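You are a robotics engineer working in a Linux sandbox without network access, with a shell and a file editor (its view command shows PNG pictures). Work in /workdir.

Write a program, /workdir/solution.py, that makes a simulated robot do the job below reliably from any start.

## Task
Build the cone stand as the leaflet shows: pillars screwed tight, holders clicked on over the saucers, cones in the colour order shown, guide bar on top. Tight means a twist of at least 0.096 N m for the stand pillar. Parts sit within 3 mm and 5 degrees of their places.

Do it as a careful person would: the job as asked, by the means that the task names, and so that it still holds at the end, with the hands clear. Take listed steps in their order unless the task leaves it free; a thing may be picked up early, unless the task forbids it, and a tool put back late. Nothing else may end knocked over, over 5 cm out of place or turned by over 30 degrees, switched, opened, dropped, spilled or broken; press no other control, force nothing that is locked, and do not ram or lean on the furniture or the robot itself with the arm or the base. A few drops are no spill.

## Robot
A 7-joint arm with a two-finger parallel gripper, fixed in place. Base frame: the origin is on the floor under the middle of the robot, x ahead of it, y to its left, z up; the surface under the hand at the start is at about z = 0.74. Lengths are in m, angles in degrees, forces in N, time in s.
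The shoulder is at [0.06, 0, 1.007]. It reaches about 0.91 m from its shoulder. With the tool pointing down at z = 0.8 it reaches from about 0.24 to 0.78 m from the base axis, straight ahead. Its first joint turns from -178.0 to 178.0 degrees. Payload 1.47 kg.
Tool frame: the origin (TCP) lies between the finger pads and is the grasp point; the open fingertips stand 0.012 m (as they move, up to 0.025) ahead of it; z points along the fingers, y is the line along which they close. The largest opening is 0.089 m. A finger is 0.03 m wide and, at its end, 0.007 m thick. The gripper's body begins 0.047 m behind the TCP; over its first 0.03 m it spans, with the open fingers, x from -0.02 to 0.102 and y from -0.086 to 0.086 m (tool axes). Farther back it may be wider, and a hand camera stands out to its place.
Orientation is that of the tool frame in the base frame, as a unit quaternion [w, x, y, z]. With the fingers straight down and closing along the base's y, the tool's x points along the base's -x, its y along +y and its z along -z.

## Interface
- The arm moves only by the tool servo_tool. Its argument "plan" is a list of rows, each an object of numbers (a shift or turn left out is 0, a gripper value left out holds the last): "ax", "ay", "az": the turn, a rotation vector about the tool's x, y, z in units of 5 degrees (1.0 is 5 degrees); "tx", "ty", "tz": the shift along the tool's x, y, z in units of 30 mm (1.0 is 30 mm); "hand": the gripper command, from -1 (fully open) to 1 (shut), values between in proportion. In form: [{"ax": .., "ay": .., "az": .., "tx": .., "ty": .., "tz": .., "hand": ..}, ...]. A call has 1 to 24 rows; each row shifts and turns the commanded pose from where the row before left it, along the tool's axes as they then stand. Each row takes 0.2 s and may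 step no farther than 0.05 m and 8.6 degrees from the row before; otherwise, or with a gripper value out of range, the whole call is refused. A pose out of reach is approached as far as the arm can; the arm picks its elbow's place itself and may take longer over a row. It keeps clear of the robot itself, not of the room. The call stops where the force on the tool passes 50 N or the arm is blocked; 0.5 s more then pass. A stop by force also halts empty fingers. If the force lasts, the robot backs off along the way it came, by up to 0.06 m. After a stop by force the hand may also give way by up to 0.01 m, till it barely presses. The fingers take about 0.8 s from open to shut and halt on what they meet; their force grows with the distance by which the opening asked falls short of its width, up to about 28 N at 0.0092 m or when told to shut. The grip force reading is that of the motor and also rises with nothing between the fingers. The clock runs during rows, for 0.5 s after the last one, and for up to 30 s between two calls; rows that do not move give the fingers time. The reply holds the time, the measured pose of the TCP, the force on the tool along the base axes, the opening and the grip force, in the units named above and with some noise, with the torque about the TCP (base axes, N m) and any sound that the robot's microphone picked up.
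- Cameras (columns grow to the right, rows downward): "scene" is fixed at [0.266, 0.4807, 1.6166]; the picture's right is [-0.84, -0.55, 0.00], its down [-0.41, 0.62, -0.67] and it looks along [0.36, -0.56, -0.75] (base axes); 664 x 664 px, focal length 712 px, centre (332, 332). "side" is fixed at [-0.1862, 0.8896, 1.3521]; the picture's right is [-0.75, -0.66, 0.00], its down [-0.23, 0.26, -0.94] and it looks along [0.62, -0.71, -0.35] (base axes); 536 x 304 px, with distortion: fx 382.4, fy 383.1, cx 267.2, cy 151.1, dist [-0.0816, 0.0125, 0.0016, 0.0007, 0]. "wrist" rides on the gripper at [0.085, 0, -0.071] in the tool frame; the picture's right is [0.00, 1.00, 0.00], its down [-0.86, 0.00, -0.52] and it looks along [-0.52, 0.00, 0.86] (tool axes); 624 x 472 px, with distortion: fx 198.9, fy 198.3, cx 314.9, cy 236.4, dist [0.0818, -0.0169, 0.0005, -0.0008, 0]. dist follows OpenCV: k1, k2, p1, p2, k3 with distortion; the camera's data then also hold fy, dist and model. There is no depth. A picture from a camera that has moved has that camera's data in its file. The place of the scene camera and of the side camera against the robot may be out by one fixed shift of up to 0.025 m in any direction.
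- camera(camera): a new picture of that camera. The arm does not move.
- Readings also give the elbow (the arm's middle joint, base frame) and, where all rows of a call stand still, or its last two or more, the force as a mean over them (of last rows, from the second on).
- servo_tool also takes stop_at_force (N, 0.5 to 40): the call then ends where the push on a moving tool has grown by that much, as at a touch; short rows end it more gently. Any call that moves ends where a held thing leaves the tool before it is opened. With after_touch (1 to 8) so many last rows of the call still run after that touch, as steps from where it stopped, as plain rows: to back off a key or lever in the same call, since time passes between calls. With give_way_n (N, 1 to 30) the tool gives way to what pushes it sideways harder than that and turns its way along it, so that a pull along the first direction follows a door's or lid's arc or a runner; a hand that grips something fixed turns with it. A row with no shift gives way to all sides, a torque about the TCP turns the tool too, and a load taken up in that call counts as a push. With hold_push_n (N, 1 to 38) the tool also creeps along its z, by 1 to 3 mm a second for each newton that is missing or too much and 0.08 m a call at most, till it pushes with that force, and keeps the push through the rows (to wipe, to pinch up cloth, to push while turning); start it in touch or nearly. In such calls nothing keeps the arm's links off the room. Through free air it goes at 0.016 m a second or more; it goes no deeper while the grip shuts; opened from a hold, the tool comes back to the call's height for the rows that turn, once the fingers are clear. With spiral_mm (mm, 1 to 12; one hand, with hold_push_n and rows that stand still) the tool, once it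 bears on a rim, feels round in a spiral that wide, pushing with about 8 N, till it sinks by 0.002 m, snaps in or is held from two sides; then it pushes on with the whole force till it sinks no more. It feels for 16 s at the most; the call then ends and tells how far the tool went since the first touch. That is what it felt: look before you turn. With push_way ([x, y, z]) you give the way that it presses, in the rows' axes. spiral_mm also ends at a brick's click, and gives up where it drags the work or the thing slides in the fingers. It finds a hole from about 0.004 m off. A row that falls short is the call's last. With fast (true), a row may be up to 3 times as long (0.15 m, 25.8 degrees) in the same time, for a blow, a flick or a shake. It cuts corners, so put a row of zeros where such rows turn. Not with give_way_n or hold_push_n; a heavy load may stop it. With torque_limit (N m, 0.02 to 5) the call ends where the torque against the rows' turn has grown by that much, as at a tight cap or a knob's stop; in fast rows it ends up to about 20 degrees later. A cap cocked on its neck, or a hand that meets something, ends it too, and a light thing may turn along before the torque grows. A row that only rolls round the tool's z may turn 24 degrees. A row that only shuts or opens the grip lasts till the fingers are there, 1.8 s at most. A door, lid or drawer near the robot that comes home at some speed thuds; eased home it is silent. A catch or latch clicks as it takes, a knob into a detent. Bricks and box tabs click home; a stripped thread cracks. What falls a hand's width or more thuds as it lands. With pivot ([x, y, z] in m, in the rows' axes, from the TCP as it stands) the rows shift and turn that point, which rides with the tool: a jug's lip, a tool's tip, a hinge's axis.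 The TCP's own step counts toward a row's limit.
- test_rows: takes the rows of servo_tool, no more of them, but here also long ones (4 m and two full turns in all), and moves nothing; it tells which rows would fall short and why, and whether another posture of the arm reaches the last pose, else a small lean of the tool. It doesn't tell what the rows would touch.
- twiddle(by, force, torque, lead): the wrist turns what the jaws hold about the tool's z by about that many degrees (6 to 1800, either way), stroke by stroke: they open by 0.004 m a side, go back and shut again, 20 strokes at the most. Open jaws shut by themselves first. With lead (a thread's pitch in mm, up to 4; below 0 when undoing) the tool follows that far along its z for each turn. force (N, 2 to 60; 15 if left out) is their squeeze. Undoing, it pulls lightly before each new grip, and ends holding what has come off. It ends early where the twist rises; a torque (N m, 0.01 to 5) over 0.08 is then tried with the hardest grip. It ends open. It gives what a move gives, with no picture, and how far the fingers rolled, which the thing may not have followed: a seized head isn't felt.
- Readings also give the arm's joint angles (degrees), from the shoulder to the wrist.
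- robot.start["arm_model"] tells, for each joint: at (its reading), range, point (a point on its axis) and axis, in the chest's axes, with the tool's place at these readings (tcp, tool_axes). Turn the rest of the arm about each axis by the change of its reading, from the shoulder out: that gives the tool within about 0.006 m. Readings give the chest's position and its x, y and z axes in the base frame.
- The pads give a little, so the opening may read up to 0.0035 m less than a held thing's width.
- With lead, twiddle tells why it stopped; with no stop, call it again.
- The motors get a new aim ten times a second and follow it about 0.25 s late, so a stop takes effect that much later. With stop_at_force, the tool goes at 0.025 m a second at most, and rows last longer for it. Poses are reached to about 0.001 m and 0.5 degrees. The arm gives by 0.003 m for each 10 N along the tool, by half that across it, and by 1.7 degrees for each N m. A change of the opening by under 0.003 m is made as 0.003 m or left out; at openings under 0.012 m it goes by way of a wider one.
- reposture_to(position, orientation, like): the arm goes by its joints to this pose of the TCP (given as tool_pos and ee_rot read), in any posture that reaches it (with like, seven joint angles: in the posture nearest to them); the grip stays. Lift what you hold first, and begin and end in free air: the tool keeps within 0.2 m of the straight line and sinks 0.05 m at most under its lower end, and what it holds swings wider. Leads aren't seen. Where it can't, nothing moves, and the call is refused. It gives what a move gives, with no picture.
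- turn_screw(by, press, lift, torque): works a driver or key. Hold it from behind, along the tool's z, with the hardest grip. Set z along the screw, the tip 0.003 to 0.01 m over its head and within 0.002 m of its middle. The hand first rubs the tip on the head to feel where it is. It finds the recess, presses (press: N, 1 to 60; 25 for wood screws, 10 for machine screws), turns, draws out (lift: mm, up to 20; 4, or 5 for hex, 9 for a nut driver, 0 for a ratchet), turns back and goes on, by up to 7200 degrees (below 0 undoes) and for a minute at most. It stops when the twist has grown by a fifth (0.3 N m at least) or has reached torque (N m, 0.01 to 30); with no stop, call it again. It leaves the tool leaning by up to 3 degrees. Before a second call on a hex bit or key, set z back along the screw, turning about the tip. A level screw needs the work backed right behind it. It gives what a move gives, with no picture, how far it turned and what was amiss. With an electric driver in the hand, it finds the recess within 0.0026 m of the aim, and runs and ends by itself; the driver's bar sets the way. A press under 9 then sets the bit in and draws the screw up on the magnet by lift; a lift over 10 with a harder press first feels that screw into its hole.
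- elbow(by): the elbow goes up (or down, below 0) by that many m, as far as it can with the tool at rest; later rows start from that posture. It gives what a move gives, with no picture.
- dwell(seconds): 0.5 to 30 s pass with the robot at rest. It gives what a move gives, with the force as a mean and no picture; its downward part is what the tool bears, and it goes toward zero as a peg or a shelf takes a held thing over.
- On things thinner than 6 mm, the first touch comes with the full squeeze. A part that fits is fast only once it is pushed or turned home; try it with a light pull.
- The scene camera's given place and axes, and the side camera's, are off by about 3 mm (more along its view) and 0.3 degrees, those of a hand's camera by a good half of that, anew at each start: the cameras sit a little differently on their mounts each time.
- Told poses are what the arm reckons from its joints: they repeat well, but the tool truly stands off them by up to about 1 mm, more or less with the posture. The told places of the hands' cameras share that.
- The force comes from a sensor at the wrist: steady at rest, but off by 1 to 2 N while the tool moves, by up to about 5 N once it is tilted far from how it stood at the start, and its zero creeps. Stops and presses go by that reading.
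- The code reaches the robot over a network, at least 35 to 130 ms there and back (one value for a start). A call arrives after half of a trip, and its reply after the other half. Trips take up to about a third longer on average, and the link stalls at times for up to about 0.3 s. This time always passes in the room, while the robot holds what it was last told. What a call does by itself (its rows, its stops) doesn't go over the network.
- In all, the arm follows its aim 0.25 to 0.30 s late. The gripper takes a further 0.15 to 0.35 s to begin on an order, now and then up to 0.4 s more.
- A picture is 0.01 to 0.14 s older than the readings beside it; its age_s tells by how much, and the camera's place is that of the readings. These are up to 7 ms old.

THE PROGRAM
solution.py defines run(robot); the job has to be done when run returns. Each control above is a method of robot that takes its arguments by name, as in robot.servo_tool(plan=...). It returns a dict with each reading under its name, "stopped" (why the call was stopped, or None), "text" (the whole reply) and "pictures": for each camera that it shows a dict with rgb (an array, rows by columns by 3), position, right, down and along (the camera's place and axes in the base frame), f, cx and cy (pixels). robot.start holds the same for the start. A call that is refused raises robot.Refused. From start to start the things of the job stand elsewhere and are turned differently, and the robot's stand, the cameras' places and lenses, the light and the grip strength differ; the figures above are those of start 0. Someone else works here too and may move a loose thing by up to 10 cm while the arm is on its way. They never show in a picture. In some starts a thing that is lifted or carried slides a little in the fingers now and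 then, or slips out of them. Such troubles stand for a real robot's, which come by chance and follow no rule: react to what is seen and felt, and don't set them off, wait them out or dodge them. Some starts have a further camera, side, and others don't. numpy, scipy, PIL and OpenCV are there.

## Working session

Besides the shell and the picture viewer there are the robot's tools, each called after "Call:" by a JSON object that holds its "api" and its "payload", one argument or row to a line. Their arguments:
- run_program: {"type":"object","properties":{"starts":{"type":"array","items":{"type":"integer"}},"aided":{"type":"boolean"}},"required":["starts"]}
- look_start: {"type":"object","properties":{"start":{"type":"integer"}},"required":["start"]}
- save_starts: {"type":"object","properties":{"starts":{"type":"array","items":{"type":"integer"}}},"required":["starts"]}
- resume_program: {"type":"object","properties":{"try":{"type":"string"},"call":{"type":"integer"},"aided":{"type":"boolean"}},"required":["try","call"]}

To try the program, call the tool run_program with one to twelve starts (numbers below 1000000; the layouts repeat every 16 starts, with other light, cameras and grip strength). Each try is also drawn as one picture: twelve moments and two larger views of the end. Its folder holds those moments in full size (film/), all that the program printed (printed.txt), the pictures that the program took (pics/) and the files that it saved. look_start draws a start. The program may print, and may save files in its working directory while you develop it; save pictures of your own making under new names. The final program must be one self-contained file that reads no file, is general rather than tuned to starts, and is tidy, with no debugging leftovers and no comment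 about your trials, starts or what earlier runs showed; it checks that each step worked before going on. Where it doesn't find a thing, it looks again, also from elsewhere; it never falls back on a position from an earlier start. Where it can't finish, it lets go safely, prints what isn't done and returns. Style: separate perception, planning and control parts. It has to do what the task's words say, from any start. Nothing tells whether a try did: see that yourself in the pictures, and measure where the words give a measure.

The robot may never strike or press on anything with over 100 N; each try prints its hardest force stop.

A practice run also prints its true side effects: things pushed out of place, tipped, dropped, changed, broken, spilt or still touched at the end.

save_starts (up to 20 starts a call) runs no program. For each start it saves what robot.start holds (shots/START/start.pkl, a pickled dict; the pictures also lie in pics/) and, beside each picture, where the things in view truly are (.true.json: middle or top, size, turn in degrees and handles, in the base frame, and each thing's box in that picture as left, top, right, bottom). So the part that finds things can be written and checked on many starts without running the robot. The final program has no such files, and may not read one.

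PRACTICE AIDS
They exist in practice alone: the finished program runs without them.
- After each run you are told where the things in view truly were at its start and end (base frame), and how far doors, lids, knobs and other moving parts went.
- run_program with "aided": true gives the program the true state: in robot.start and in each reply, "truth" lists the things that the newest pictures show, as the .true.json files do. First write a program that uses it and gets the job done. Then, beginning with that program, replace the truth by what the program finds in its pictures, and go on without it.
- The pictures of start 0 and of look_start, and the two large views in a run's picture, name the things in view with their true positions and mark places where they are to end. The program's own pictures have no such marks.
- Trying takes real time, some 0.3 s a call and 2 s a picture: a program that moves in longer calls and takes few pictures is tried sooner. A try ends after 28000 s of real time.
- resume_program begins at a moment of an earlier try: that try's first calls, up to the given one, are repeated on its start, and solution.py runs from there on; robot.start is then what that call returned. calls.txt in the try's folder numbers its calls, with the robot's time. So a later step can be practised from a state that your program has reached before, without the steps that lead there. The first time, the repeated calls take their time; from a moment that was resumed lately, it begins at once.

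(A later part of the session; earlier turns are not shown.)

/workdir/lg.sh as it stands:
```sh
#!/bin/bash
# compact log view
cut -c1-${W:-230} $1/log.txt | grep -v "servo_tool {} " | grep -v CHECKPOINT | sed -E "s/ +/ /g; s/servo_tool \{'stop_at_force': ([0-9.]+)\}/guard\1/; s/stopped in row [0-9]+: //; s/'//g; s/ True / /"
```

```bash
cd /workdir; for s in 1 2 7; do echo == $s; ./lg.sh runs/020_start$s | grep -E "False|TROUBLE|END" | grep -v "not where" | head -9; done; echo; ./lg.sh runs/020_start1 | awk '$1>=92 && $1<=125' | cut -c1-200;  ./lg.sh runs/020_start7 | awk '$1>=58 && $1<=84'| cut -c1-200; grep -n "force on the tool pass\|50 N\|stopped in" runs/020_start7/log.txt | grep -v TOUCH | cut -c1-400
```

```text
== 1
 108 393.0 TROUBLE the saucer did not go on
 249 631.8 v69 refine False holder m0.12 err [ 0.8 0.3 -0.5] tilt 96/96
 268 669.0 v77 refine False holder m0.12 err [ 0.9 0.1 -0.5] tilt 96/96
 285 703.6 v84 refine False holder m0.12 err [ 0.4 0.5 -0.6] tilt 96/96
 304 739.0 v92 refine False holder m0.12 err [ 1. 0.6 -0.5] tilt 96/96
 323 776.5 v100 refine False holder m0.11 err [ 1. 0.3 -0.5] tilt 96/96
 340 811.1 v107 refine False holder m0.11 err [ 0.5 0.4 -0.5] tilt 96/96
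 359 847.2 v115 refine False holder m0.11 err [ 0.7 0.3 -0.5] tilt 96/96
 523 1133.1 END real 992 s cpu 105
== 2
 147 440.4 v47 refine False holder m0.11 err [ 1.1 -1.3 -0.6] tilt 96/96
 166 477.9 v55 refine False holder m0.11 err [ 1.1 -1.4 -0.6] tilt 96/96
 185 514.4 v63 refine False holder m0.12 err [ 1.2 -1.5 -0.6] tilt 96/96
 204 551.2 v71 refine False holder m0.10 err [ 0.7 -1.5 -0.6] tilt 96/96
 291 693.4 v94 refine False holder m0.08 err [ 0.1 -2.5 -0.6] tilt 96/96
 308 728.9 v101 refine False holder m0.10 err [ 1.2 -0.2 -0.6] tilt 96/96
 325 764.2 v108 refine False holder m0.11 err [ 1. -0.3 0.9] tilt 96/96
 342 799.3 v115 refine False holder m0.09 err [ 1. -0.4 -0.5] tilt 96/96
 359 835.4 v122 refine False holder m0.10 err [ 0.7 -0.5 -0.5] tilt 96/96
== 7
 72 327.1 TROUBLE the fingers did not get the saucer
 261 650.6 v76 refine False holder m0.09 err [-1.5 0. -0.6] tilt 96/96
 278 684.0 v83 refine False holder m0.09 err [-1.4 -0.7 -0.6] tilt 96/96
 295 717.2 v90 refine False holder m0.09 err [-1.4 -0.6 -0.6] tilt 96/96
 312 750.4 v97 refine False holder m0.10 err [-1.4 -0.5 -0.6] tilt 96/96
 329 783.7 v104 refine False holder m0.10 err [-1.5 -0.7 -0.6] tilt 96/96
 346 817.5 v111 refine False holder m0.09 err [-1.3 -0.8 -0.6] tilt 96/96
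 363 851.1 v118 refine False holder m0.10 err [-1.4 -0.8 -0.6] tilt 96/96
 380 884.5 v125 refine False holder m0.11 err [-1.8 -1. -0.6] tilt 96/96

 95 369.4 v29 refine saucer m0.30 err [ 1.3 -0.3 -0. ] tilt 0/0
 97 371.1 v30 refine saucer m0.25 err [ 1.2 -0.3 -0. ] tilt 0/0
 99 375.6 guard4.0 [0.47, 0.2093, 0.7758] F [-0.5, -0.2, 0.0] w 0.0775 elz 1.27 J7 48 
 99 375.6 lowered, left -0.4 mm, xy off [-0.2 -0.4]
 102 379.2 v31 held s0.23 saucer m0.31 err [ 0.7 -0.9 -0. ] tilt 2/0 <- [ 0.4 -0.7 -0.5] tilt 0/0
 105 386.7 v32 held s0.23 saucer m0.34 err [ 1.2 -0.5 1.1] tilt 0/2 <- [ 1.2 -0.6 1.1] tilt 0/2
 105 386.7 v32 track base m0.55 err [ 0.3 0.9 -0.3] tilt 0/0 yaw -0.1
 107 388.0 v33 held s0.24 saucer m0.34 err [ 1.2 -0.7 0.3] tilt 0/2 <- [ 1.1 -0.8 0.2] tilt 0/2
 107 388.0 v33 track base m0.56 err [ 0.2 1. -0.4] tilt 0/0 yaw -0.1
 108 393.0 guard4.0 [0.62, -0.0839, 0.787] F [-0.5, -0.2, 0.5] w 0.0581 elz 1.22 J7 30 TOUCH
 108 393.0 lowered, left 8.0 mm, xy off [-0.4 0.5]
 108 393.0 TROUBLE the saucer did not go on
 111 398.6 v34 held s0.28 saucer m0.29 err [ 0.8 -0.1 0.6] tilt 28/27 <- [ 1. -0.3 0.6] tilt 27/27
 113 401.5 v35 held s0.34 saucer m0.43 err [0. 0.5 0.8] tilt 28/27 <- [0.2 0.5 0.7] tilt 28/27
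 115 404.4 v36 held s0.27 saucer m0.21 err [0.4 0.5 0.7] tilt 28/27 <- [0.3 0.4 0.7] tilt 28/27
 115 404.4 STOCK missing [] lea0.41 pil0.47 con0.32 bas0.56 sau0.33 pil0.39 pil0.31 bar0.44 sau0.47 hol0.34 hol0.29 hol0.25 red0.52 tea0.34 yel0.37 sau0.21
 118 415.0 v37 held s0.27 saucer m0.32 err [ 0.5 -0.8 0.7] tilt 0/0 <- [ 0.5 -0.8 0.6] tilt 0/0
 118 415.0 v37 track base m0.47 err [-0. 1.1 -0. ] tilt 0/0 yaw -0.1
 120 416.2 v38 held s0.25 saucer m0.27 err [ 1.3 -0.2 1.5] tilt 0/1 <- [ 1.3 -0.2 1.5] tilt 0/1
 120 416.2 v38 track base m0.51 err [ 0. 1.2 -0.1] tilt 0/0 yaw -0.1
 121 421.7 guard4.0 [0.6208, -0.0847, 0.783] F [-0.7, 0.0, 0.7] w 0.0581 elz 1.22 J7 30 TOUCH
 121 421.7 lowered, left 4.0 mm, xy off [ 0.3 -0.2]
 124 424.8 v39 track base m0.52 err [ 0.2 1.4 -0.2] tilt 0/0 yaw -0.0
 124 424.8 v39 seated saucer m0.35 err [-0. 0.6 -0.1] tilt 0/0
 124 424.8 PICK saucer [0.69 0.147 0.755] mount cost 1.8 lean 0 w 0.058
 60 210.7 guard4.0 [0.6831, 0.0645, 0.9044] F [-0.3, 0.6, 0.0] w 0.0384 elz 1.21 J7 14 
 60 210.7 lowered, left -1.0 mm, xy off [0.1 0.2]
 61 272.7 twiddle {by: 1800, force: 15, torque: 0.13, lead: 1.25} [0.6831, 0.0643, 0.902] F [0.1, 0.4, 0.4] w 0.026 elz 1.22 J7 154 fingers rolled: 1060.0 | strokes: 7
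 62 307.4 twiddle {by: 1800, force: 15, torque: 0.13, lead: 1.25} [0.6835, 0.0645, 0.9003] F [0.0, 0.3, 0.2] w 0.0265 elz 1.22 J7 108 fingers rolled: 319.0 | strokes: 4 | stopped: the twist at the wri
 64 309.2 v22 track base m0.50 err [-0.5 -0.3 -0.1] tilt 0/0 yaw 0.2
 64 309.2 PICK saucer [0.617 0.25 0.755] mount cost 1.8 lean 7 w 0.058
 67 318.2 v23 refine saucer m0.52 err [ 0. -0.5 -0. ] tilt 0/0
 69 319.9 v24 refine saucer m0.29 err [-13. -34.5 -0. ] tilt 0/0
 70 323.5 guard4.0 [0.6181, 0.25, 0.7755] F [0.0, 0.1, 0.5] w 0.0775 elz 1.17 J7 4 
 70 323.5 lowered, left -0.6 mm, xy off [-0.6 -0.3]
 72 327.1 TROUBLE the fingers did not get the saucer
180: 239  617.8      servo_tool {'hold_push_n': 38.0, 'give_way_n': 1.0} [0.5568, 0.0543, 0.8348] F [0.1, -0.3, 0.3] w 0.0 elz 1.26 J7 -8 heard: snap | stops so far: 1, the hardest at 50 N | stopped in row 10: the force on the tool passed its limit at 50 N (the readings are from after the stop); the commanded pose is now the measured one
181: 240  620.0      servo_tool {'hold_push_n': 1.0, 'give_way_n': 1.0} [0.557, 0.0546, 0.8347] F [0.0, 0.0, 0.5] w 0.0 elz 1.26 J7 -8 stops so far: 1, the hardest at 50 N
182: 241  621.8      servo_tool {} [0.5565, 0.0541, 0.905] F [0.2, -0.2, 0.0] w 0.0 elz 1.28 J7 -2 stops so far: 1, the hardest at 50 N
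186: 243  624.0      servo_tool {} [0.5565, 0.0541, 0.9046] F [0.2, -0.2, 0.0] w 0.0508 elz 1.28 J7 -2 stops so far: 1, the hardest at 50 N
187: 244  628.3      servo_tool {} [0.4895, -0.2621, 0.8932] F [0.2, 0.1, 0.0] w 0.0508 elz 1.27 J7 51 stops so far: 1, the hardest at 50 N
189: 246  630.0      servo_tool {} [0.4906, -0.2625, 0.8224] F [0.0, 0.1, 0.0] w 0.0508 elz 1.25 J7 46 stops so far: 1, the hardest at 50 N
191: 248  633.5      servo_tool {'stop_at_force': 4.0} [0.491, -0.2616, 0.7834] F [0.0, -0.1, 0.1] w 0.0508 elz 1.24 J7 44 stops so far: 1, the hardest at 50 N
193: 249  634.9      servo_tool {} [0.4911, -0.2616, 0.7835] F [0.1, 0.1, 0.1] w 0.0324 elz 1.24 J7 44 stops so far: 1, the hardest at 50 N
194: 250  636.3      servo_tool {} [0.491, -0.2611, 0.8233] F [0.0, 0.1, 0.0] w 0.0324 elz 1.25 J7 47 stops so far: 1, the hardest at 50 N
196: 252  640.1      servo_tool {} [0.3321, -0.3129, 0.8177] F [-0.1, 0.0, 0.2] w 0.0324 elz 1.30 J7 -15 stops so far: 1, the hardest at 50 N
198: 254  641.4      servo_tool {} [0.3325, -0.3139, 0.7903] F [0.2, -0.2, -0.1] w 0.0324 elz 1.29 J7 14 stops so far: 1, the hardest at 50 N
202: 257  645.3      servo_tool {} [0.3329, -0.3139, 0.7735] F [-0.1, -0.2, 0.0] w 0.0499 elz 1.29 J7 25 stops so far: 1, the hardest at 50 N
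203: 258  646.9      servo_tool {} [0.3332, -0.3152, 0.8332] F [-0.1, -0.2, 0.0] w 0.0499 elz 1.30 J7 -29 stops so far: 1, the hardest at 50 N
206: 259  647.9      servo_tool {} [0.3332, -0.3153, 0.8331] F [-0.1, -0.2, -0.1] w 0.0499 elz 1.30 J7 -29 stops so far: 1, the hardest at 50 N
207: 260  650.6      servo_tool {} [0.3414, -0.323, 0.8821] F [-0.1, -0.4, -0.2] w 0.0499 elz 1.19 J7 -23 stops so far: 1, the hardest at 50 N
210: 262  652.4      servo_tool {} [0.3424, -0.3231, 0.9423] F [0.0, -0.4, -0.5] w 0.0499 elz 1.20 J7 -23 stops so far: 1, the hardest at 50 N
211: 263  654.0      servo_tool {} [0.3422, -0.3229, 0.9419] F [0.0, -0.3, -0.2] w 0.0888 elz 1.20 J7 -23 stops so far: 1, the hardest at 50 N
212: 264  657.5      servo_tool {} [0.388, -0.2284, 1.0201] F [0.0, -0.1, 0.0] w 0.0888 elz 1.25 J7 30 stops so far: 1, the hardest at 50 N
213: 266  660.3      servo_tool {} [0.4605, -0.0006, 1.0206] F [0.0, -0.1, 0.0] w 0.0888 elz 1.26 J7 22 stops so far: 1, the hardest at 50 N
214: 268  663.1      servo_tool {} [0.3878, 0.2289, 1.0206] F [-0.1, 0.0, -0.1] w 0.0888 elz 1.27 J7 15 stops so far: 1, the hardest at 50 N
215: 270  666.1      servo_tool {} [0.6003, 0.3791, 1.0004] F [0.2, 0.0, -0.2] w 0.0888 elz 1.25 J7 -9 stops so far: 1, the hardest at 50 N
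216: 272  670.1      servo_tool {} [0.7205, -0.0002, 0.9997] F [0.1, 0.0, -0.1] w 0.0888 elz 1.25 J7 -14 stops so far: 1, the hardest at 50 N
217: 274  674.1      servo_tool {} [0.6, -0.3783, 1.0007] F [0.2, -0.1, 0.0] w 0.0888 elz 1.24 J7 -18 stops so far: 1, the hardest at 50 N
221: 276  680.7      servo_tool {} [0.6002, -0.378, 1.0007] F [0.4, 0.0, 0.0] w 0.0508 elz 1.24 J7 -17 stops so far: 1, the hardest at 50 N
222: 277  684.0      servo_tool {} [0.3419, -0.3245, 0.8821] F [0.3, -0.4, -0.3] w 0.0508 elz 1.19 J7 -21 stops so far: 1, the hardest at 50 N
225: 279  685.8      servo_tool {} [0.3414, -0.325, 0.9426] F [0.1, -0.2, -0.6] w 0.0508 elz 1.20 J7 -21 stops so far: 1, the hardest at 50 N
226: 280  687.2      servo_tool {} [0.3415, -0.3247, 0.9425] F [0.2, -0.2, -0.4] w 0.0888 elz 1.20 J7 -21 stops so far: 1, the hardest at 50 N
227: 281  690.7      servo_tool {} [0.3878, -0.2289, 1.0205] F [0.1, 0.0, -0.2] w 0.0888 elz 1.25 J7 27 stops so far: 1, the hardest at 50 N
228: 283  693.5      servo_tool {} [0.4612, 0.0, 1.0203] F [0.3, 0.1, 0.1] w 0.0888 elz 1.27 J7 20 stops so far: 1, the hardest at 50 N
229: 285  696.2      servo_tool {} [0.3866, 0.2286, 1.0201] F [0.2, -0.1, -0.2] w 0.0888 elz 1.28 J7 11 stops so far: 1, the hardest at 50 N
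230: 287  699.2      servo_tool {} [0.6011, 0.3782, 1.0004] F [0.0, -0.1, 0.1] w 0.0888 elz 1.25 J7 -8 stops so far: 1, the hardest at 50 N
231: 289  703.2      servo_tool {} [0.7199, -0.0004, 1.0008] F [-0.1, -0.1, -0.1] w 0.0888 elz 1.25 J7 -11 stops so far: 1, the hardest at 50 N
232: 291  707.2      servo_tool {} [0.6014, -0.3777, 0.9998] F [0.2, 0.1, -0.1] w 0.0888 elz 1.24 J7 -16 stops so far: 1, the hardest at 50 N
236: 293  713.9      servo_tool {} [0.6014, -0.3777, 0.9998] F [0.2, 0.0, -0.3] w 0.0508 elz 1.24 J7 -16 stops so far: 1, the hardest at 50 N
237: 294  717.2      servo_tool {} [0.3421, -0.3237, 0.8828] F [0.0, -0.3, -0.5] w 0.0508 elz 1.19 J7 -20 stops so far: 1, the hardest at 50 N
240: 296  719.1      servo_tool {} [0.3424, -0.3231, 0.9426] F [0.0, -0.2, -0.6] w 0.0508 elz 1.21 J7 -20 stops so far: 1, the hardest at 50 N
241: 297  720.5      servo_tool {} [0.3425, -0.3231, 0.9426] F [-0.1, -0.3, -0.5] w 0.0888 elz 1.21 J7 -20 stops so far: 1, the hardest at 50 N
242: 298  724.0      servo_tool {} [0.3875, -0.2294, 1.0197] F [0.1, 0.1, -0.1] w 0.0888 elz 1.26 J7 25 stops so far: 1, the hardest at 50 N
243: 300  726.8      servo_tool {} [0.4595, 0.0003, 1.0192] F [0.1, -0.1, -0.3] w 0.0888 elz 1.27 J7 18 stops so far: 1, the hardest at 50 N
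244: 302  729.6      servo_tool {} [0.3884, 0.2295, 1.0213] F [0.1, -0.2, -0.1] w 0.0888 elz 1.28 J7 10 stops so far: 1, the hardest at 50 N
245: 304  732.6      servo_tool {} [0.5995, 0.3786, 1.0001] F [0.2, -0.2, -0.3] w 0.0888 elz 1.26 J7 -6 stops so far: 1, the hardest at 50 N
246: 306  736.6      servo_tool {} [0.72, -0.0007, 1.0002] F [0.2, -0.2, -0.1] w 0.0888 elz 1.25 J7 -10 stops so far: 1, the hardest at 50 N
247: 308  740.6      servo_tool {} [0.5996, -0.3777, 1.0016] F [0.2, 0.0, -0.2] w 0.0888 elz 1.24 J7 -15 stops so far: 1, the hardest at 50 N
251: 310  747.0      servo_tool {} [0.5997, -0.3774, 1.0015] F [0.1, 0.0, -0.2] w 0.0508 elz 1.24 J7 -15 stops so far: 1, the hardest at 50 N
252: 311  750.4      servo_tool {} [0.3417, -0.3235, 0.8821] F [0.2, -0.3, -0.3] w 0.0508 elz 1.20 J7 -19 stops so far: 1, the hardest at 50 N
255: 313  752.1      servo_tool {} [0.3422, -0.3238, 0.9424] F [0.1, -0.2, -0.5] w 0.0508 elz 1.21 J7 -19 stops so far: 1, the hardest at 50 N
256: 314  753.5      servo_tool {} [0.3423, -0.3238, 0.9423] F [0.2, -0.3, -0.5] w 0.0888 elz 1.21 J7 -19 stops so far: 1, the hardest at 50 N
257: 315  757.0      servo_tool {} [0.3879, -0.2291, 1.0197] F [0.0, -0.2, 0.1] w 0.0888 elz 1.26 J7 24 stops so far: 1, the hardest at 50 N
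258: 317  759.8      servo_tool {} [0.461, 0.0, 1.0212] F [0.1, -0.2, -0.2] w 0.0888 elz 1.27 J7 15 stops so far: 1, the hardest at 50 N
259: 319  762.6      servo_tool {} [0.3878, 0.2299, 1.0193] F [0.2, -0.3, -0.1] w 0.0888 elz 1.28 J7 9 stops so far: 1, the hardest at 50 N
260: 321  765.7      servo_tool {} [0.6007, 0.378, 1.0003] F [0.2, -0.4, 0.0] w 0.0888 elz 1.25 J7 -4 stops so far: 1, the hardest at 50 N
261: 323  769.7      servo_tool {} [0.7203, 0.0007, 0.9984] F [0.3, -0.3, 0.1] w 0.0888 elz 1.25 J7 -10 stops so far: 1, the hardest at 50 N
262: 325  773.7      servo_tool {} [0.5992, -0.3785, 1.0012] F [0.2, -0.2, 0.1] w 0.0888 elz 1.25 J7 -14 stops so far: 1, the hardest at 50 N
266: 327  780.3      servo_tool {} [0.5996, -0.3781, 1.0013] F [0.3, -0.2, 0.0] w 0.0508 elz 1.25 J7 -14 stops so far: 1, the hardest at 50 N
267: 328  783.7      servo_tool {} [0.3421, -0.3237, 0.8817] F [0.3, -0.4, -0.4] w 0.0508 elz 1.20 J7 -18 stops so far: 1, the hardest at 50 N
270: 330  785.4      servo_tool {} [0.3423, -0.3237, 0.9415] F [-0.1, -0.4, -0.4] w 0.0508 elz 1.21 J7 -18 stops so far: 1, the hardest at 50 N
271: 331  787.0      servo_tool {} [0.3424, -0.3238, 0.9417] F [0.0, -0.5, -0.2] w 0.0888 elz 1.21 J7 -18 stops so far: 1, the hardest at 50 N
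272: 332  790.5      servo_tool {} [0.3874, -0.2288, 1.0198] F [0.1, -0.4, 0.0] w 0.0888 elz 1.26 J7 22 stops so far: 1, the hardest at 50 N
273: 334  793.3      servo_tool {} [0.4598, 0.0002, 1.0202] F [0.1, -0.3, -0.2] w 0.0888 elz 1.27 J7 14 stops so far: 1, the hardest at 50 N
274: 336  796.0      servo_tool {} [0.3871, 0.2292, 1.0213] F [0.2, -0.2, -0.2] w 0.0888 elz 1.28 J7 6 stops so far: 1, the hardest at 50 N
275: 338  799.2      servo_tool {} [0.6013, 0.3789, 1.0009] F [-0.1, -0.3, -0.3] w 0.0888 elz 1.26 J7 -4 stops so far: 1, the hardest at 50 N
276: 340  803.4      servo_tool {} [0.7195, -0.0017, 1.001] F [0.2, -0.2, 0.0] w 0.0888 elz 1.25 J7 -9 stops so far: 1, the hardest at 50 N
277: 342  807.4      servo_tool {} [0.5979, -0.3777, 0.9997] F [0.1, -0.1, -0.1] w 0.0888 elz 1.25 J7 -12 stops so far: 1, the hardest at 50 N
281: 344  814.1      servo_tool {} [0.5983, -0.3774, 0.9997] F [0.1, -0.1, -0.1] w 0.0508 elz 1.25 J7 -12 stops so far: 1, the hardest at 50 N
282: 345  817.5      servo_tool {} [0.3423, -0.3238, 0.8811] F [0.1, -0.5, -0.2] w 0.0508 elz 1.20 J7 -18 stops so far: 1, the hardest at 50 N
285: 347  819.4      servo_tool {} [0.3426, -0.3238, 0.9411] F [0.0, -0.4, -0.2] w 0.0508 elz 1.21 J7 -17 stops so far: 1, the hardest at 50 N
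286: 348  820.8      servo_tool {} [0.3426, -0.3237, 0.941] F [0.1, -0.4, -0.3] w 0.0888 elz 1.21 J7 -17 stops so far: 1, the hardest at 50 N
287: 349  824.3      servo_tool {} [0.3872, -0.2284, 1.0195] F [-0.1, -0.2, -0.1] w 0.0888 elz 1.27 J7 20 stops so far: 1, the hardest at 50 N
288: 351  827.1      servo_tool {} [0.4611, -0.0005, 1.0204] F [-0.2, -0.1, -0.2] w 0.0888 elz 1.27 J7 13 stops so far: 1, the hardest at 50 N
289: 353  830.0      servo_tool {} [0.3862, 0.2288, 1.02] F [0.0, -0.3, -0.1] w 0.0888 elz 1.28 J7 5 stops so far: 1, the hardest at 50 N
290: 355  833.1      servo_tool {} [0.6017, 0.3768, 1.0004] F [0.3, -0.3, -0.1] w 0.0888 elz 1.26 J7 -3 stops so far: 1, the hardest at 50 N
291: 357  837.1      servo_tool {} [0.7198, 0.0008, 1.0007] F [0.1, -0.1, -0.1] w 0.0888 elz 1.25 J7 -7 stops so far: 1, the hardest at 50 N
292: 359  841.1      servo_tool {} [0.6005, -0.3786, 1.0013] F [0.1, -0.3, 0.0] w 0.0888 elz 1.25 J7 -12 stops so far: 1, the hardest at 50 N
296: 361  847.8      servo_tool {} [0.6007, -0.3782, 1.0013] F [0.1, -0.3, -0.1] w 0.0508 elz 1.25 J7 -12 stops so far: 1, the hardest at 50 N
297: 362  851.1      servo_tool {} [0.342, -0.3229, 0.8827] F [0.2, -0.2, 0.1] w 0.0508 elz 1.20 J7 -16 stops so far: 1, the hardest at 50 N
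300: 364  853.0      servo_tool {} [0.3426, -0.3237, 0.9424] F [0.2, -0.3, -0.4] w 0.0508 elz 1.22 J7 -16 stops so far: 1, the hardest at 50 N
301: 365  854.4      servo_tool {} [0.3426, -0.3237, 0.9423] F [0.2, -0.3, -0.4] w 0.0888 elz 1.22 J7 -16 stops so far: 1, the hardest at 50 N
302: 366  858.0      servo_tool {} [0.3873, -0.229, 1.0199] F [-0.2, -0.2, 0.0] w 0.0888 elz 1.27 J7 19 stops so far: 1, the hardest at 50 N
303: 368  860.7      servo_tool {} [0.4593, 0.0009, 1.0198] F [0.1, -0.2, 0.2] w 0.0888 elz 1.28 J7 12 stops so far: 1, the hardest at 50 N
304: 370  863.5      servo_tool {} [0.3876, 0.2293, 1.0207] F [0.2, -0.3, -0.1] w 0.0888 elz 1.28 J7 4 stops so far: 1, the hardest at 50 N
305: 372  866.5      servo_tool {} [0.6008, 0.3784, 0.9999] F [0.0, -0.2, -0.3] w 0.0888 elz 1.26 J7 -2 stops so far: 1, the hardest at 50 N
306: 374  870.5      servo_tool {} [0.7206, -0.0007, 1.0004] F [0.3, -0.3, -0.1] w 0.0888 elz 1.25 J7 -7 stops so far: 1, the hardest at 50 N
307: 376  874.5      servo_tool {} [0.6, -0.3778, 0.9993] F [0.3, -0.3, -0.2] w 0.0888 elz 1.25 J7 -11 stops so far: 1, the hardest at 50 N
311: 378  881.2      servo_tool {} [0.6003, -0.3775, 0.9994] F [0.4, -0.3, -0.1] w 0.0508 elz 1.25 J7 -11 stops so far: 1, the hardest at 50 N
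312: 379  884.5      servo_tool {} [0.3416, -0.3252, 0.8816] F [0.4, -0.5, -0.4] w 0.0508 elz 1.20 J7 -15 stops so far: 1, the hardest at 50 N
```

```bash
cd /workdir; ls; wc -l src/*.py
```

```text
__pycache__
a.log
b.log
build.py
c.log
core.py
dev.py
dv.py
e1.py
e10.py
e11.py
e12.py
e12b.py
e13.py
e14.py
e15.py
e16.py
e17.py
e18.py
e19.py
e2.py
e20.py
e21.py
e22.py
e23.py
e24.py
e3.py
e4.py
e5.py
e6.py
e7.py
e8.py
e9.py
lg.sh
lib0.py
pics
runs
shots
solution.py
src
start0
tools.py
v
  139 src/a_geometry.py
  126 src/b_kit.py
   90 src/c_robot.py
  606 src/d_perception.py
  351 src/e_planning.py
  101 src/f_control.py
  229 src/g_job.py
 1642 total
```

```bash
cd /workdir; cat src/a_geometry.py src/b_kit.py src/c_robot.py
```

```text
"""Builds a cone stand from its loose parts with one arm, a gripper and the wrist camera.

Sections: geometry, the kit, the robot's shape, perception, planning, control, the job.
Lengths are in metres, angles in degrees, and poses are 4 x 4 matrices in the base frame.
"""
import collections
import functools
import itertools
from dataclasses import dataclass

import cv2
import numpy as np
from scipy import ndimage
from scipy.spatial import ConvexHull
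from scipy.spatial.transform import Rotation

# ======================================================================================
# Geometry
# ======================================================================================

UP = np.array([0.0, 0.0, 1.0])


def pose(position=(0, 0, 0), rotation=np.eye(3)):
    result = np.eye(4)
    result[:3, :3], result[:3, 3] = rotation, position
    return result


def shift(x=0.0, y=0.0, z=0.0):
    return pose((x, y, z))


def turn(axis, angle):
    """A pure rotation about "x", "y" or "z"."""
    i, j = {"x": (1, 2), "y": (2, 0), "z": (0, 1)}[axis]
    cos, sin = np.cos(np.radians(angle)), np.sin(np.radians(angle))
    result = np.eye(4)
    result[i, i], result[i, j], result[j, i], result[j, j] = cos, -sin, sin, cos
    return result


def inverse(frame):
    return pose(-frame[:3, 3] @ frame[:3, :3], frame[:3, :3].T)


def apply(frame, points):
    return np.asarray(points) @ frame[:3, :3].T + frame[:3, 3]


def unit(vectors):
    return vectors / np.maximum(np.linalg.norm(vectors, axis=-1, keepdims=True), 1e-12)


def wrap(angle):
    return (angle + 180.0) % 360.0 - 180.0


def bearing(vector):
    return np.degrees(np.arctan2(vector[1], vector[0]))


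def angle_between(a, b):
    return np.degrees(np.arccos(np.clip(unit(a) @ unit(b), -1, 1)))


def distance(a, b):
    return np.linalg.norm(a[:3, 3] - b[:3, 3])


def rotation_between(a, b):
    """The rotation vector (radians, in the axes of a) that turns pose a into pose b."""
    return cv2.Rodrigues(a[:3, :3].T @ b[:3, :3])[0].ravel()


def nudged(frame, step):
    """The pose after a shift step[:3] and a rotation step[3:] (radians) in its own axes."""
    return frame @ pose(step[:3], cv2.Rodrigues(np.array(step[3:], float))[0])


def blend(a, b, share):
    """The pose that share of the straight way from a to b."""
    rotation = a[:3, :3] @ cv2.Rodrigues(share * rotation_between(a, b))[0]
    return pose(a[:3, 3] + share * (b[:3, 3] - a[:3, 3]), rotation)


class Solid:
    """A convex polyhedron. If it has a colour, its edges are used to find it in pictures."""

    def __init__(self, corners, colour=None):
        self.corners, self.colour = np.array(corners, float), colour
        hull = ConvexHull(self.corners)
        planes = np.unique(hull.equations.round(6) + 0.0, axis=0)
        self.normals, self.offsets = planes[:, :3], planes[:, 3]
        spacing = np.clip(np.ptp(self.corners, axis=0).max() / 30, 0.003, 0.008)
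        samples = []
        for face, neighbours in enumerate(hull.neighbors):
            for other in neighbours[neighbours > face]:
                first, second = hull.equations[[face, other], :3]
                if first @ second > 0.9999:
                    continue
                a, b = self.corners[np.intersect1d(*hull.simplices[[face, other]])]
                count = max(1, round(np.linalg.norm(b - a) / spacing))
                samples += [(a + (b - a) * (k + 0.5) / count, unit(b - a), first, second)
                            for k in range(count)]
        self.edge_points, self.edge_ways, *self.edge_faces = np.transpose(samples, (1, 0, 2))
        self.edge_sharp = np.sum(self.edge_faces[0] * self.edge_faces[1], axis=1) < 0.7

    def gap(self, points):
        """A lower bound of each point's distance; below zero inside."""
        return (points @ self.normals.T + self.offsets).max(axis=-1)

    def hides(self, points, eye, margin):
        """Whether the solid, grown by margin, lies between each point and the eye."""
        start = points @ self.normals.T + self.offsets - margin
        slope = (eye - points) @ self.normals.T + 1e-12
        crossing = -start / slope
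        enter = np.where(slope < 0, crossing, 0.0).max(axis=1)
        leave = np.where(slope > 0, crossing, 1.0).min(axis=1)
        return np.maximum(enter, 0) < np.minimum(leave, 1)


class Ring:
    """A circular edge on a part's upper face, such as the mouth of a hole."""

    def __init__(self, radius, height, x=0.0):
        self.outward = np.array(lathe((1, 0), sides=12 if radius < 0.01 else 28))
        self.points = (x, 0, height) + radius * self.outward
        self.ways = np.cross(UP, self.outward)


def block(length, width, bottom, top):
    return list(itertools.product((-length / 2, length / 2), (-width / 2, width / 2), (bottom, top)))


def lathe(*rings, sides=28, at=(0.0, 0.0)):
    """Corners of a body of revolution about z, from rings of (radius, height)."""
    angles = np.arange(sides) * 2 * np.pi / sides
    return [(at[0] + r * np.cos(a), at[1] + r * np.sin(a), z) for r, z in rings for a in angles]
# ======================================================================================
# The kit: shapes of the parts, each in its own frame (origin at its foot, z along its axis)
# ======================================================================================

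TABLE = 0.74
BOARD_THICKNESS = 0.009
BASE_TOP = 0.016
SPINDLES = [(x, 0.005) for x in (-0.075, 0.0, 0.075)]  # left to right, lettering in front
STUDS = [(x, 0.005) for x in (-0.128, 0.128)]
PEGS = [(0.02, -0.005), (0.10, -0.005), (-0.02, 0.005), (-0.10, 0.005)]  # for either way round
SPINDLE_TOP, STUD_TOP = 0.068, 0.025
PILLAR_SHOULDER, PILLAR_LENGTH = 0.165, 0.180
LEAFLET_SIZE, LEAFLET_LEAN = (0.42, 0.297), 29.5
LEAFLET_FACE = shift(z=0.004) @ turn("x", 90 - LEAFLET_LEAN)  # x to the reader's right, y up the page
CONE_COLOURS = ("red", "teal", "yellow")


@dataclass
class Rest:
    """One way in which a thing lies on the table, and how the search for it goes."""
    frame: np.ndarray  # the thing's pose over the point of the table under its middle
    slices: tuple  # heights over the table at which its cross-section is sought
    yaws: tuple = (0,)
    flips: tuple = (0,)  # further turns that look alike in cross-section
    slack: tuple = (0.006, 3.0)  # how far its height and tilt may differ from this rest
    cue: str = None  # what to seek, if not its colour


@dataclass
class Kind:
    name: str
    count: int
    solids: list
    rests: list
    round: bool = False
    level_tilts: tuple = (0.0,)  # the tilts at which it rests on a level surface
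    rings: tuple = ()

    def __post_init__(self):
        self.colour = self.solids[0].colour
        self.least_match = 0.11 if self.colour in CONE_COLOURS else 0.16  # yarn has soft edges
        self.loose = self.colour not in ("white", "wood")  # a part that goes onto the base
        self.plate = not self.loose and self.name != "leaflet"
        self.corners = np.vstack([solid.corners for solid in self.solids])
        self.middle = (self.corners.min(axis=0) + self.corners.max(axis=0)) / 2
        self.radius = np.linalg.norm(self.corners - self.middle, axis=1).max()


def lying(length, height, tilt):
    """Pose of a round part on its side, with its middle at that height."""
    return shift(z=height) @ turn("y", tilt) @ shift(z=-length / 2)


def make_kinds():
    half, whole = tuple(range(0, 180, 15)), tuple(range(0, 360, 20))
    fine = tuple(range(0, 180, 3))
    between = BOARD_THICKNESS / 2
    width, height = LEAFLET_SIZE
    page = apply(LEAFLET_FACE @ shift(y=height / 2), block(width, height, -0.002, 0))
    prop = [(x, y, z) for x in (-0.19, 0.19) for y, z in ((0.02, 0), (0.193, 0), (0.135, 0.22))]
    kinds = [
        Kind("leaflet", 1, [Solid(page, "white"), Solid(prop)],
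             [Rest(shift(), (0.012, 0.04, 0.08), tuple(range(0, 360, 3)), slack=(0.001, 1.0))]),
        Kind("pillar board", 1,
             [Solid(block(0.30, 0.21, 0, BOARD_THICKNESS), "wood")]
             + [Solid(lathe((0.003, BOARD_THICKNESS), (0.003, 0.018), sides=6, at=at)) for at in PEGS],
             [Rest(shift(), (0.008,), fine, slack=(0.001, 0.1))]),
        Kind("cone board", 1, [Solid(block(0.29, 0.20, 0, BOARD_THICKNESS), "wood")],
             [Rest(shift(), (0.008,), fine, slack=(0.001, 0.1))]),
        Kind("base", 1,
             [Solid(block(0.30, 0.11, 0, BASE_TOP), "white")]
             + [Solid(lathe((0.003, BASE_TOP), (0.003, SPINDLE_TOP), sides=8, at=at))
                for at in SPINDLES]
             + [Solid(lathe((0.004, BASE_TOP), (0.004, STUD_TOP), sides=8, at=at)) for at in STUDS],
             [Rest(shift(), (0.015,), fine, slack=(0.001, 0.1))]),
        Kind("bar", 1, [Solid(block(0.28, 0.02, 0, 0.008), "black")],
             [Rest(shift(z=z), (z + 0.006,), fine, slack=(0.005, 2.0)) for z in (0.017, 0.003)],
             rings=[Ring(0.0064, 0.0085, x) for x, _ in SPINDLES] + [Ring(0.004, 0.008, x) for x, _ in STUDS]),
        Kind("saucer", 3, [Solid(lathe((0.0284, 0), (0.0288, 0.012)), "black")],
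             [Rest(shift(z=0.007), (0.014,), slack=(0.006, 12.0))], True,
             rings=[Ring(0.0042, 0.0026), Ring(0.0263, 0.012)]),
        Kind("holder", 3, [Solid(lathe((0.017, 0), (0.0118, 0.05)), "grey")],
             [Rest(lying(0.05, 0.015 + between, 95.7), (0.02,), half, (0, 180)),
              Rest(shift(z=between), (0.012, 0.03, 0.046))], True, (0.0, 95.8),
             [Ring(0.0027, 0.05)])]
    for colour in CONE_COLOURS:
        kinds.append(Kind(
            colour + " cone", 1,
            [Solid(lathe((0.021, 0.008), (0.0275, 0.0135), (0.0205, 0.0855), (0.013, 0.089)), colour),
             Solid(lathe((0.023, 0), (0.023, 0.003)), "plain"),
             Solid(lathe((0.0125, 0.089), (0.0116, 0.1)), "plain")],
            [Rest(shift(z=0.007), (0.025, 0.055, 0.085))]
            + [Rest(lying(0.1, z, tilt), (z,), half, (0, 180), (0.008, 12.0))
               for z, tilt in ((0.025, 95.6), (0.038, 82.0))], True, (0.0, 95.6)))
    kinds.append(Kind(
        "pillar", 2,
        [Solid(lathe((0.0098, 0), (0.0098, PILLAR_SHOULDER), sides=6), "plain"),
         Solid(lathe((0.0035, PILLAR_SHOULDER), (0.0035, PILLAR_LENGTH), sides=8))],
        [Rest(shift(z=BOARD_THICKNESS), (0.03, 0.055, 0.08, 0.105, 0.13, 0.155),
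              flips=(0, 20, 40), slack=(0.004, 0.5), cue="upright edges")]))
    return {kind.name: kind for kind in kinds}


KINDS = make_kinds()


@dataclass(eq=False)
class Thing:
    kind: Kind
    pose: np.ndarray
    match: float = 0.0  # the share of its outline that the pictures confirmed
    support: float = 0.0  # the same for all its edges, inner ones too
    slack: tuple = (0.002, 3.0)  # how unsure its height and its tilt are
    seat: np.ndarray = None  # once mounted, its pose in the frame of the base

    @property
    def middle(self):
        return apply(self.pose, self.kind.middle)

    @property
    def tilt(self):
        return angle_between(self.pose[:3, 2], UP)

    def gap(self, points):
        local = apply(inverse(self.pose), points)
        return np.min([solid.gap(local) for solid in self.kind.solids], axis=0)
# ======================================================================================
# The robot's shape and joints
# ======================================================================================

OPEN = 0.089


def fingertip_reach(opening):
    """How far the fingertips stand ahead of the TCP; they swing on 55 mm links."""
    return np.sqrt(0.055 ** 2 - (opening / 2 - 0.009) ** 2) - 0.030


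@functools.lru_cache(maxsize=None)
def finger_spheres(opening):
    """Both fingers with their links, as rows of (x, y, z, radius) in the tool frame."""
    pad, tip = opening / 2, fingertip_reach(opening)
    swing = np.arcsin((pad - 0.009) / 0.055) + np.radians(24)
    knee = np.array([0.035 + 0.044 * np.sin(swing), -0.092 + 0.044 * np.cos(swing)])
    chain = np.array([(0.035, -0.092), knee, (pad + 0.022, tip - 0.060), (pad + 0.011, tip - 0.047)])
    spheres = [(x, pad + y, tip, 0.0) for x in (-0.015, 0.015) for y in (0, 0.007)]
    spheres += [(x, pad + 0.0035, tip - back, 0.0035)
                for x in np.linspace(-0.0115, 0.0115, 5) for back in (0.0035, 0.009)]
    spheres += [(x, pad + 0.007, tip - back, 0.007)
                for x in (-0.008, 0, 0.008) for back in (0.016, 0.024, 0.032, 0.04)]
    spheres += [(0, *(a + share * (b - a)), 0.013)
                for a, b in zip(chain, chain[1:]) for share in (0.5, 1.0)]
    return np.vstack([spheres, np.array(spheres) * (1, -1, 1, 1)])


HAND_BODY = np.array(
    [(x, y, -0.054, 0.008) for x in (-0.014, 0.014) for y in np.linspace(-0.04, 0.04, 11)]
    + [(0, y, -0.067, 0.021) for y in np.linspace(-0.032, 0.032, 5)]
    + [(0, y, -0.088, 0.032) for y in (-0.021, 0, 0.021)]
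    + [(0, y, z, 0.039) for y in (-0.015, 0.015) for z in (-0.112, -0.138)]
    + [(0, 0, z, 0.046) for z in (-0.17, -0.2, -0.23)]
    + [(0, -0.04, -0.165, 0.018)]
    + [(-0.043, y, z, 0.016) for y in (-0.007, 0.007) for z in (-0.093, -0.111)])
CAMERA_BODY = np.array([(0.092, 0, -0.075, 0.02), (0.088, 0, -0.09, 0.02), (0.06, 0, -0.108, 0.014)])


def hand_spheres(opening):
    return np.vstack([finger_spheres(round(min(opening, OPEN), 3)), HAND_BODY, CAMERA_BODY])


SHOULDER = np.array([0.06, 0.0, 1.007])
UPPER_ARM, FOREARM, FOREARM_BEND = 0.2977, 0.3512, np.radians(12.75)
WRIST_BEHIND, WRIST_ASIDE = 0.247, 0.076
LAST_JOINT_RANGE = 155.0

Posture = collections.namedtuple("Posture", "spheres last_joint reachable strain")


def arm_posture(tools):
    """The elbow-up posture for an array of tool poses; strain grows near its limits."""
    def dot(a, b):
        return np.sum(a * b, axis=1, keepdims=True)

    axis = tools[:, :3, 2]
    flange = tools[:, :3, 3] - WRIST_BEHIND * axis
    outward = aside = unit((flange - SHOULDER) * (1, 1, 0))
    for _ in range(5):
        wrist = flange - WRIST_ASIDE * aside
        span = np.linalg.norm(wrist - SHOULDER, axis=1, keepdims=True)
        along = (wrist - SHOULDER) / span
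        above = unit(UP - along[:, 2:] * along)
        ahead = np.clip((span ** 2 + UPPER_ARM ** 2 - FOREARM ** 2) / (2 * span), -UPPER_ARM, UPPER_ARM)
        elbow = SHOULDER + ahead * along + np.sqrt(UPPER_ARM ** 2 - ahead ** 2) * above
        chord = unit(wrist - elbow)
        forearm = (np.cos(FOREARM_BEND) * chord
                   + np.sin(FOREARM_BEND) * np.cross(np.cross(along, above), chord))
        straight = dot(forearm, axis)
        aside = unit(forearm - straight * axis)
    last = np.degrees(np.arctan2(-dot(aside, tools[:, :3, 1]), dot(aside, tools[:, :3, 0])))
    facing = dot(aside, outward)
    reachable = ((span < UPPER_ARM + FOREARM - 0.004) & (dot(wrist - SHOULDER, outward) > 0.15)
                 & (straight < 0.985) & (straight > -0.75) & (facing > 0))
    strain = (0.4 * (last / LAST_JOINT_RANGE) ** 2 + 0.5 * (1 - facing)
              + 5 * np.maximum(straight - 0.8, 0))
    centres = [flange, (flange + wrist) / 2] + [wrist - back * forearm for back in (0, 0.07, 0.14, 0.21)]
    radii = np.tile([0.055, 0.06, 0.075, 0.07, 0.07, 0.07], (len(tools), 1))
    return Posture(np.dstack([np.stack(centres, axis=1), radii]), last[:, 0], reachable[:, 0], strain[:, 0])


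def pointing(heading, lean=0.0):
    """The tool pointing down, with the camera's side towards heading and the tips leaning that way."""
    return turn("z", heading) @ turn("x", 180) @ turn("y", lean)


def around_shoulder(radius, azimuth, height):
    return shift(*SHOULDER[:2], height) @ turn("z", azimuth) @ shift(x=radius)
```

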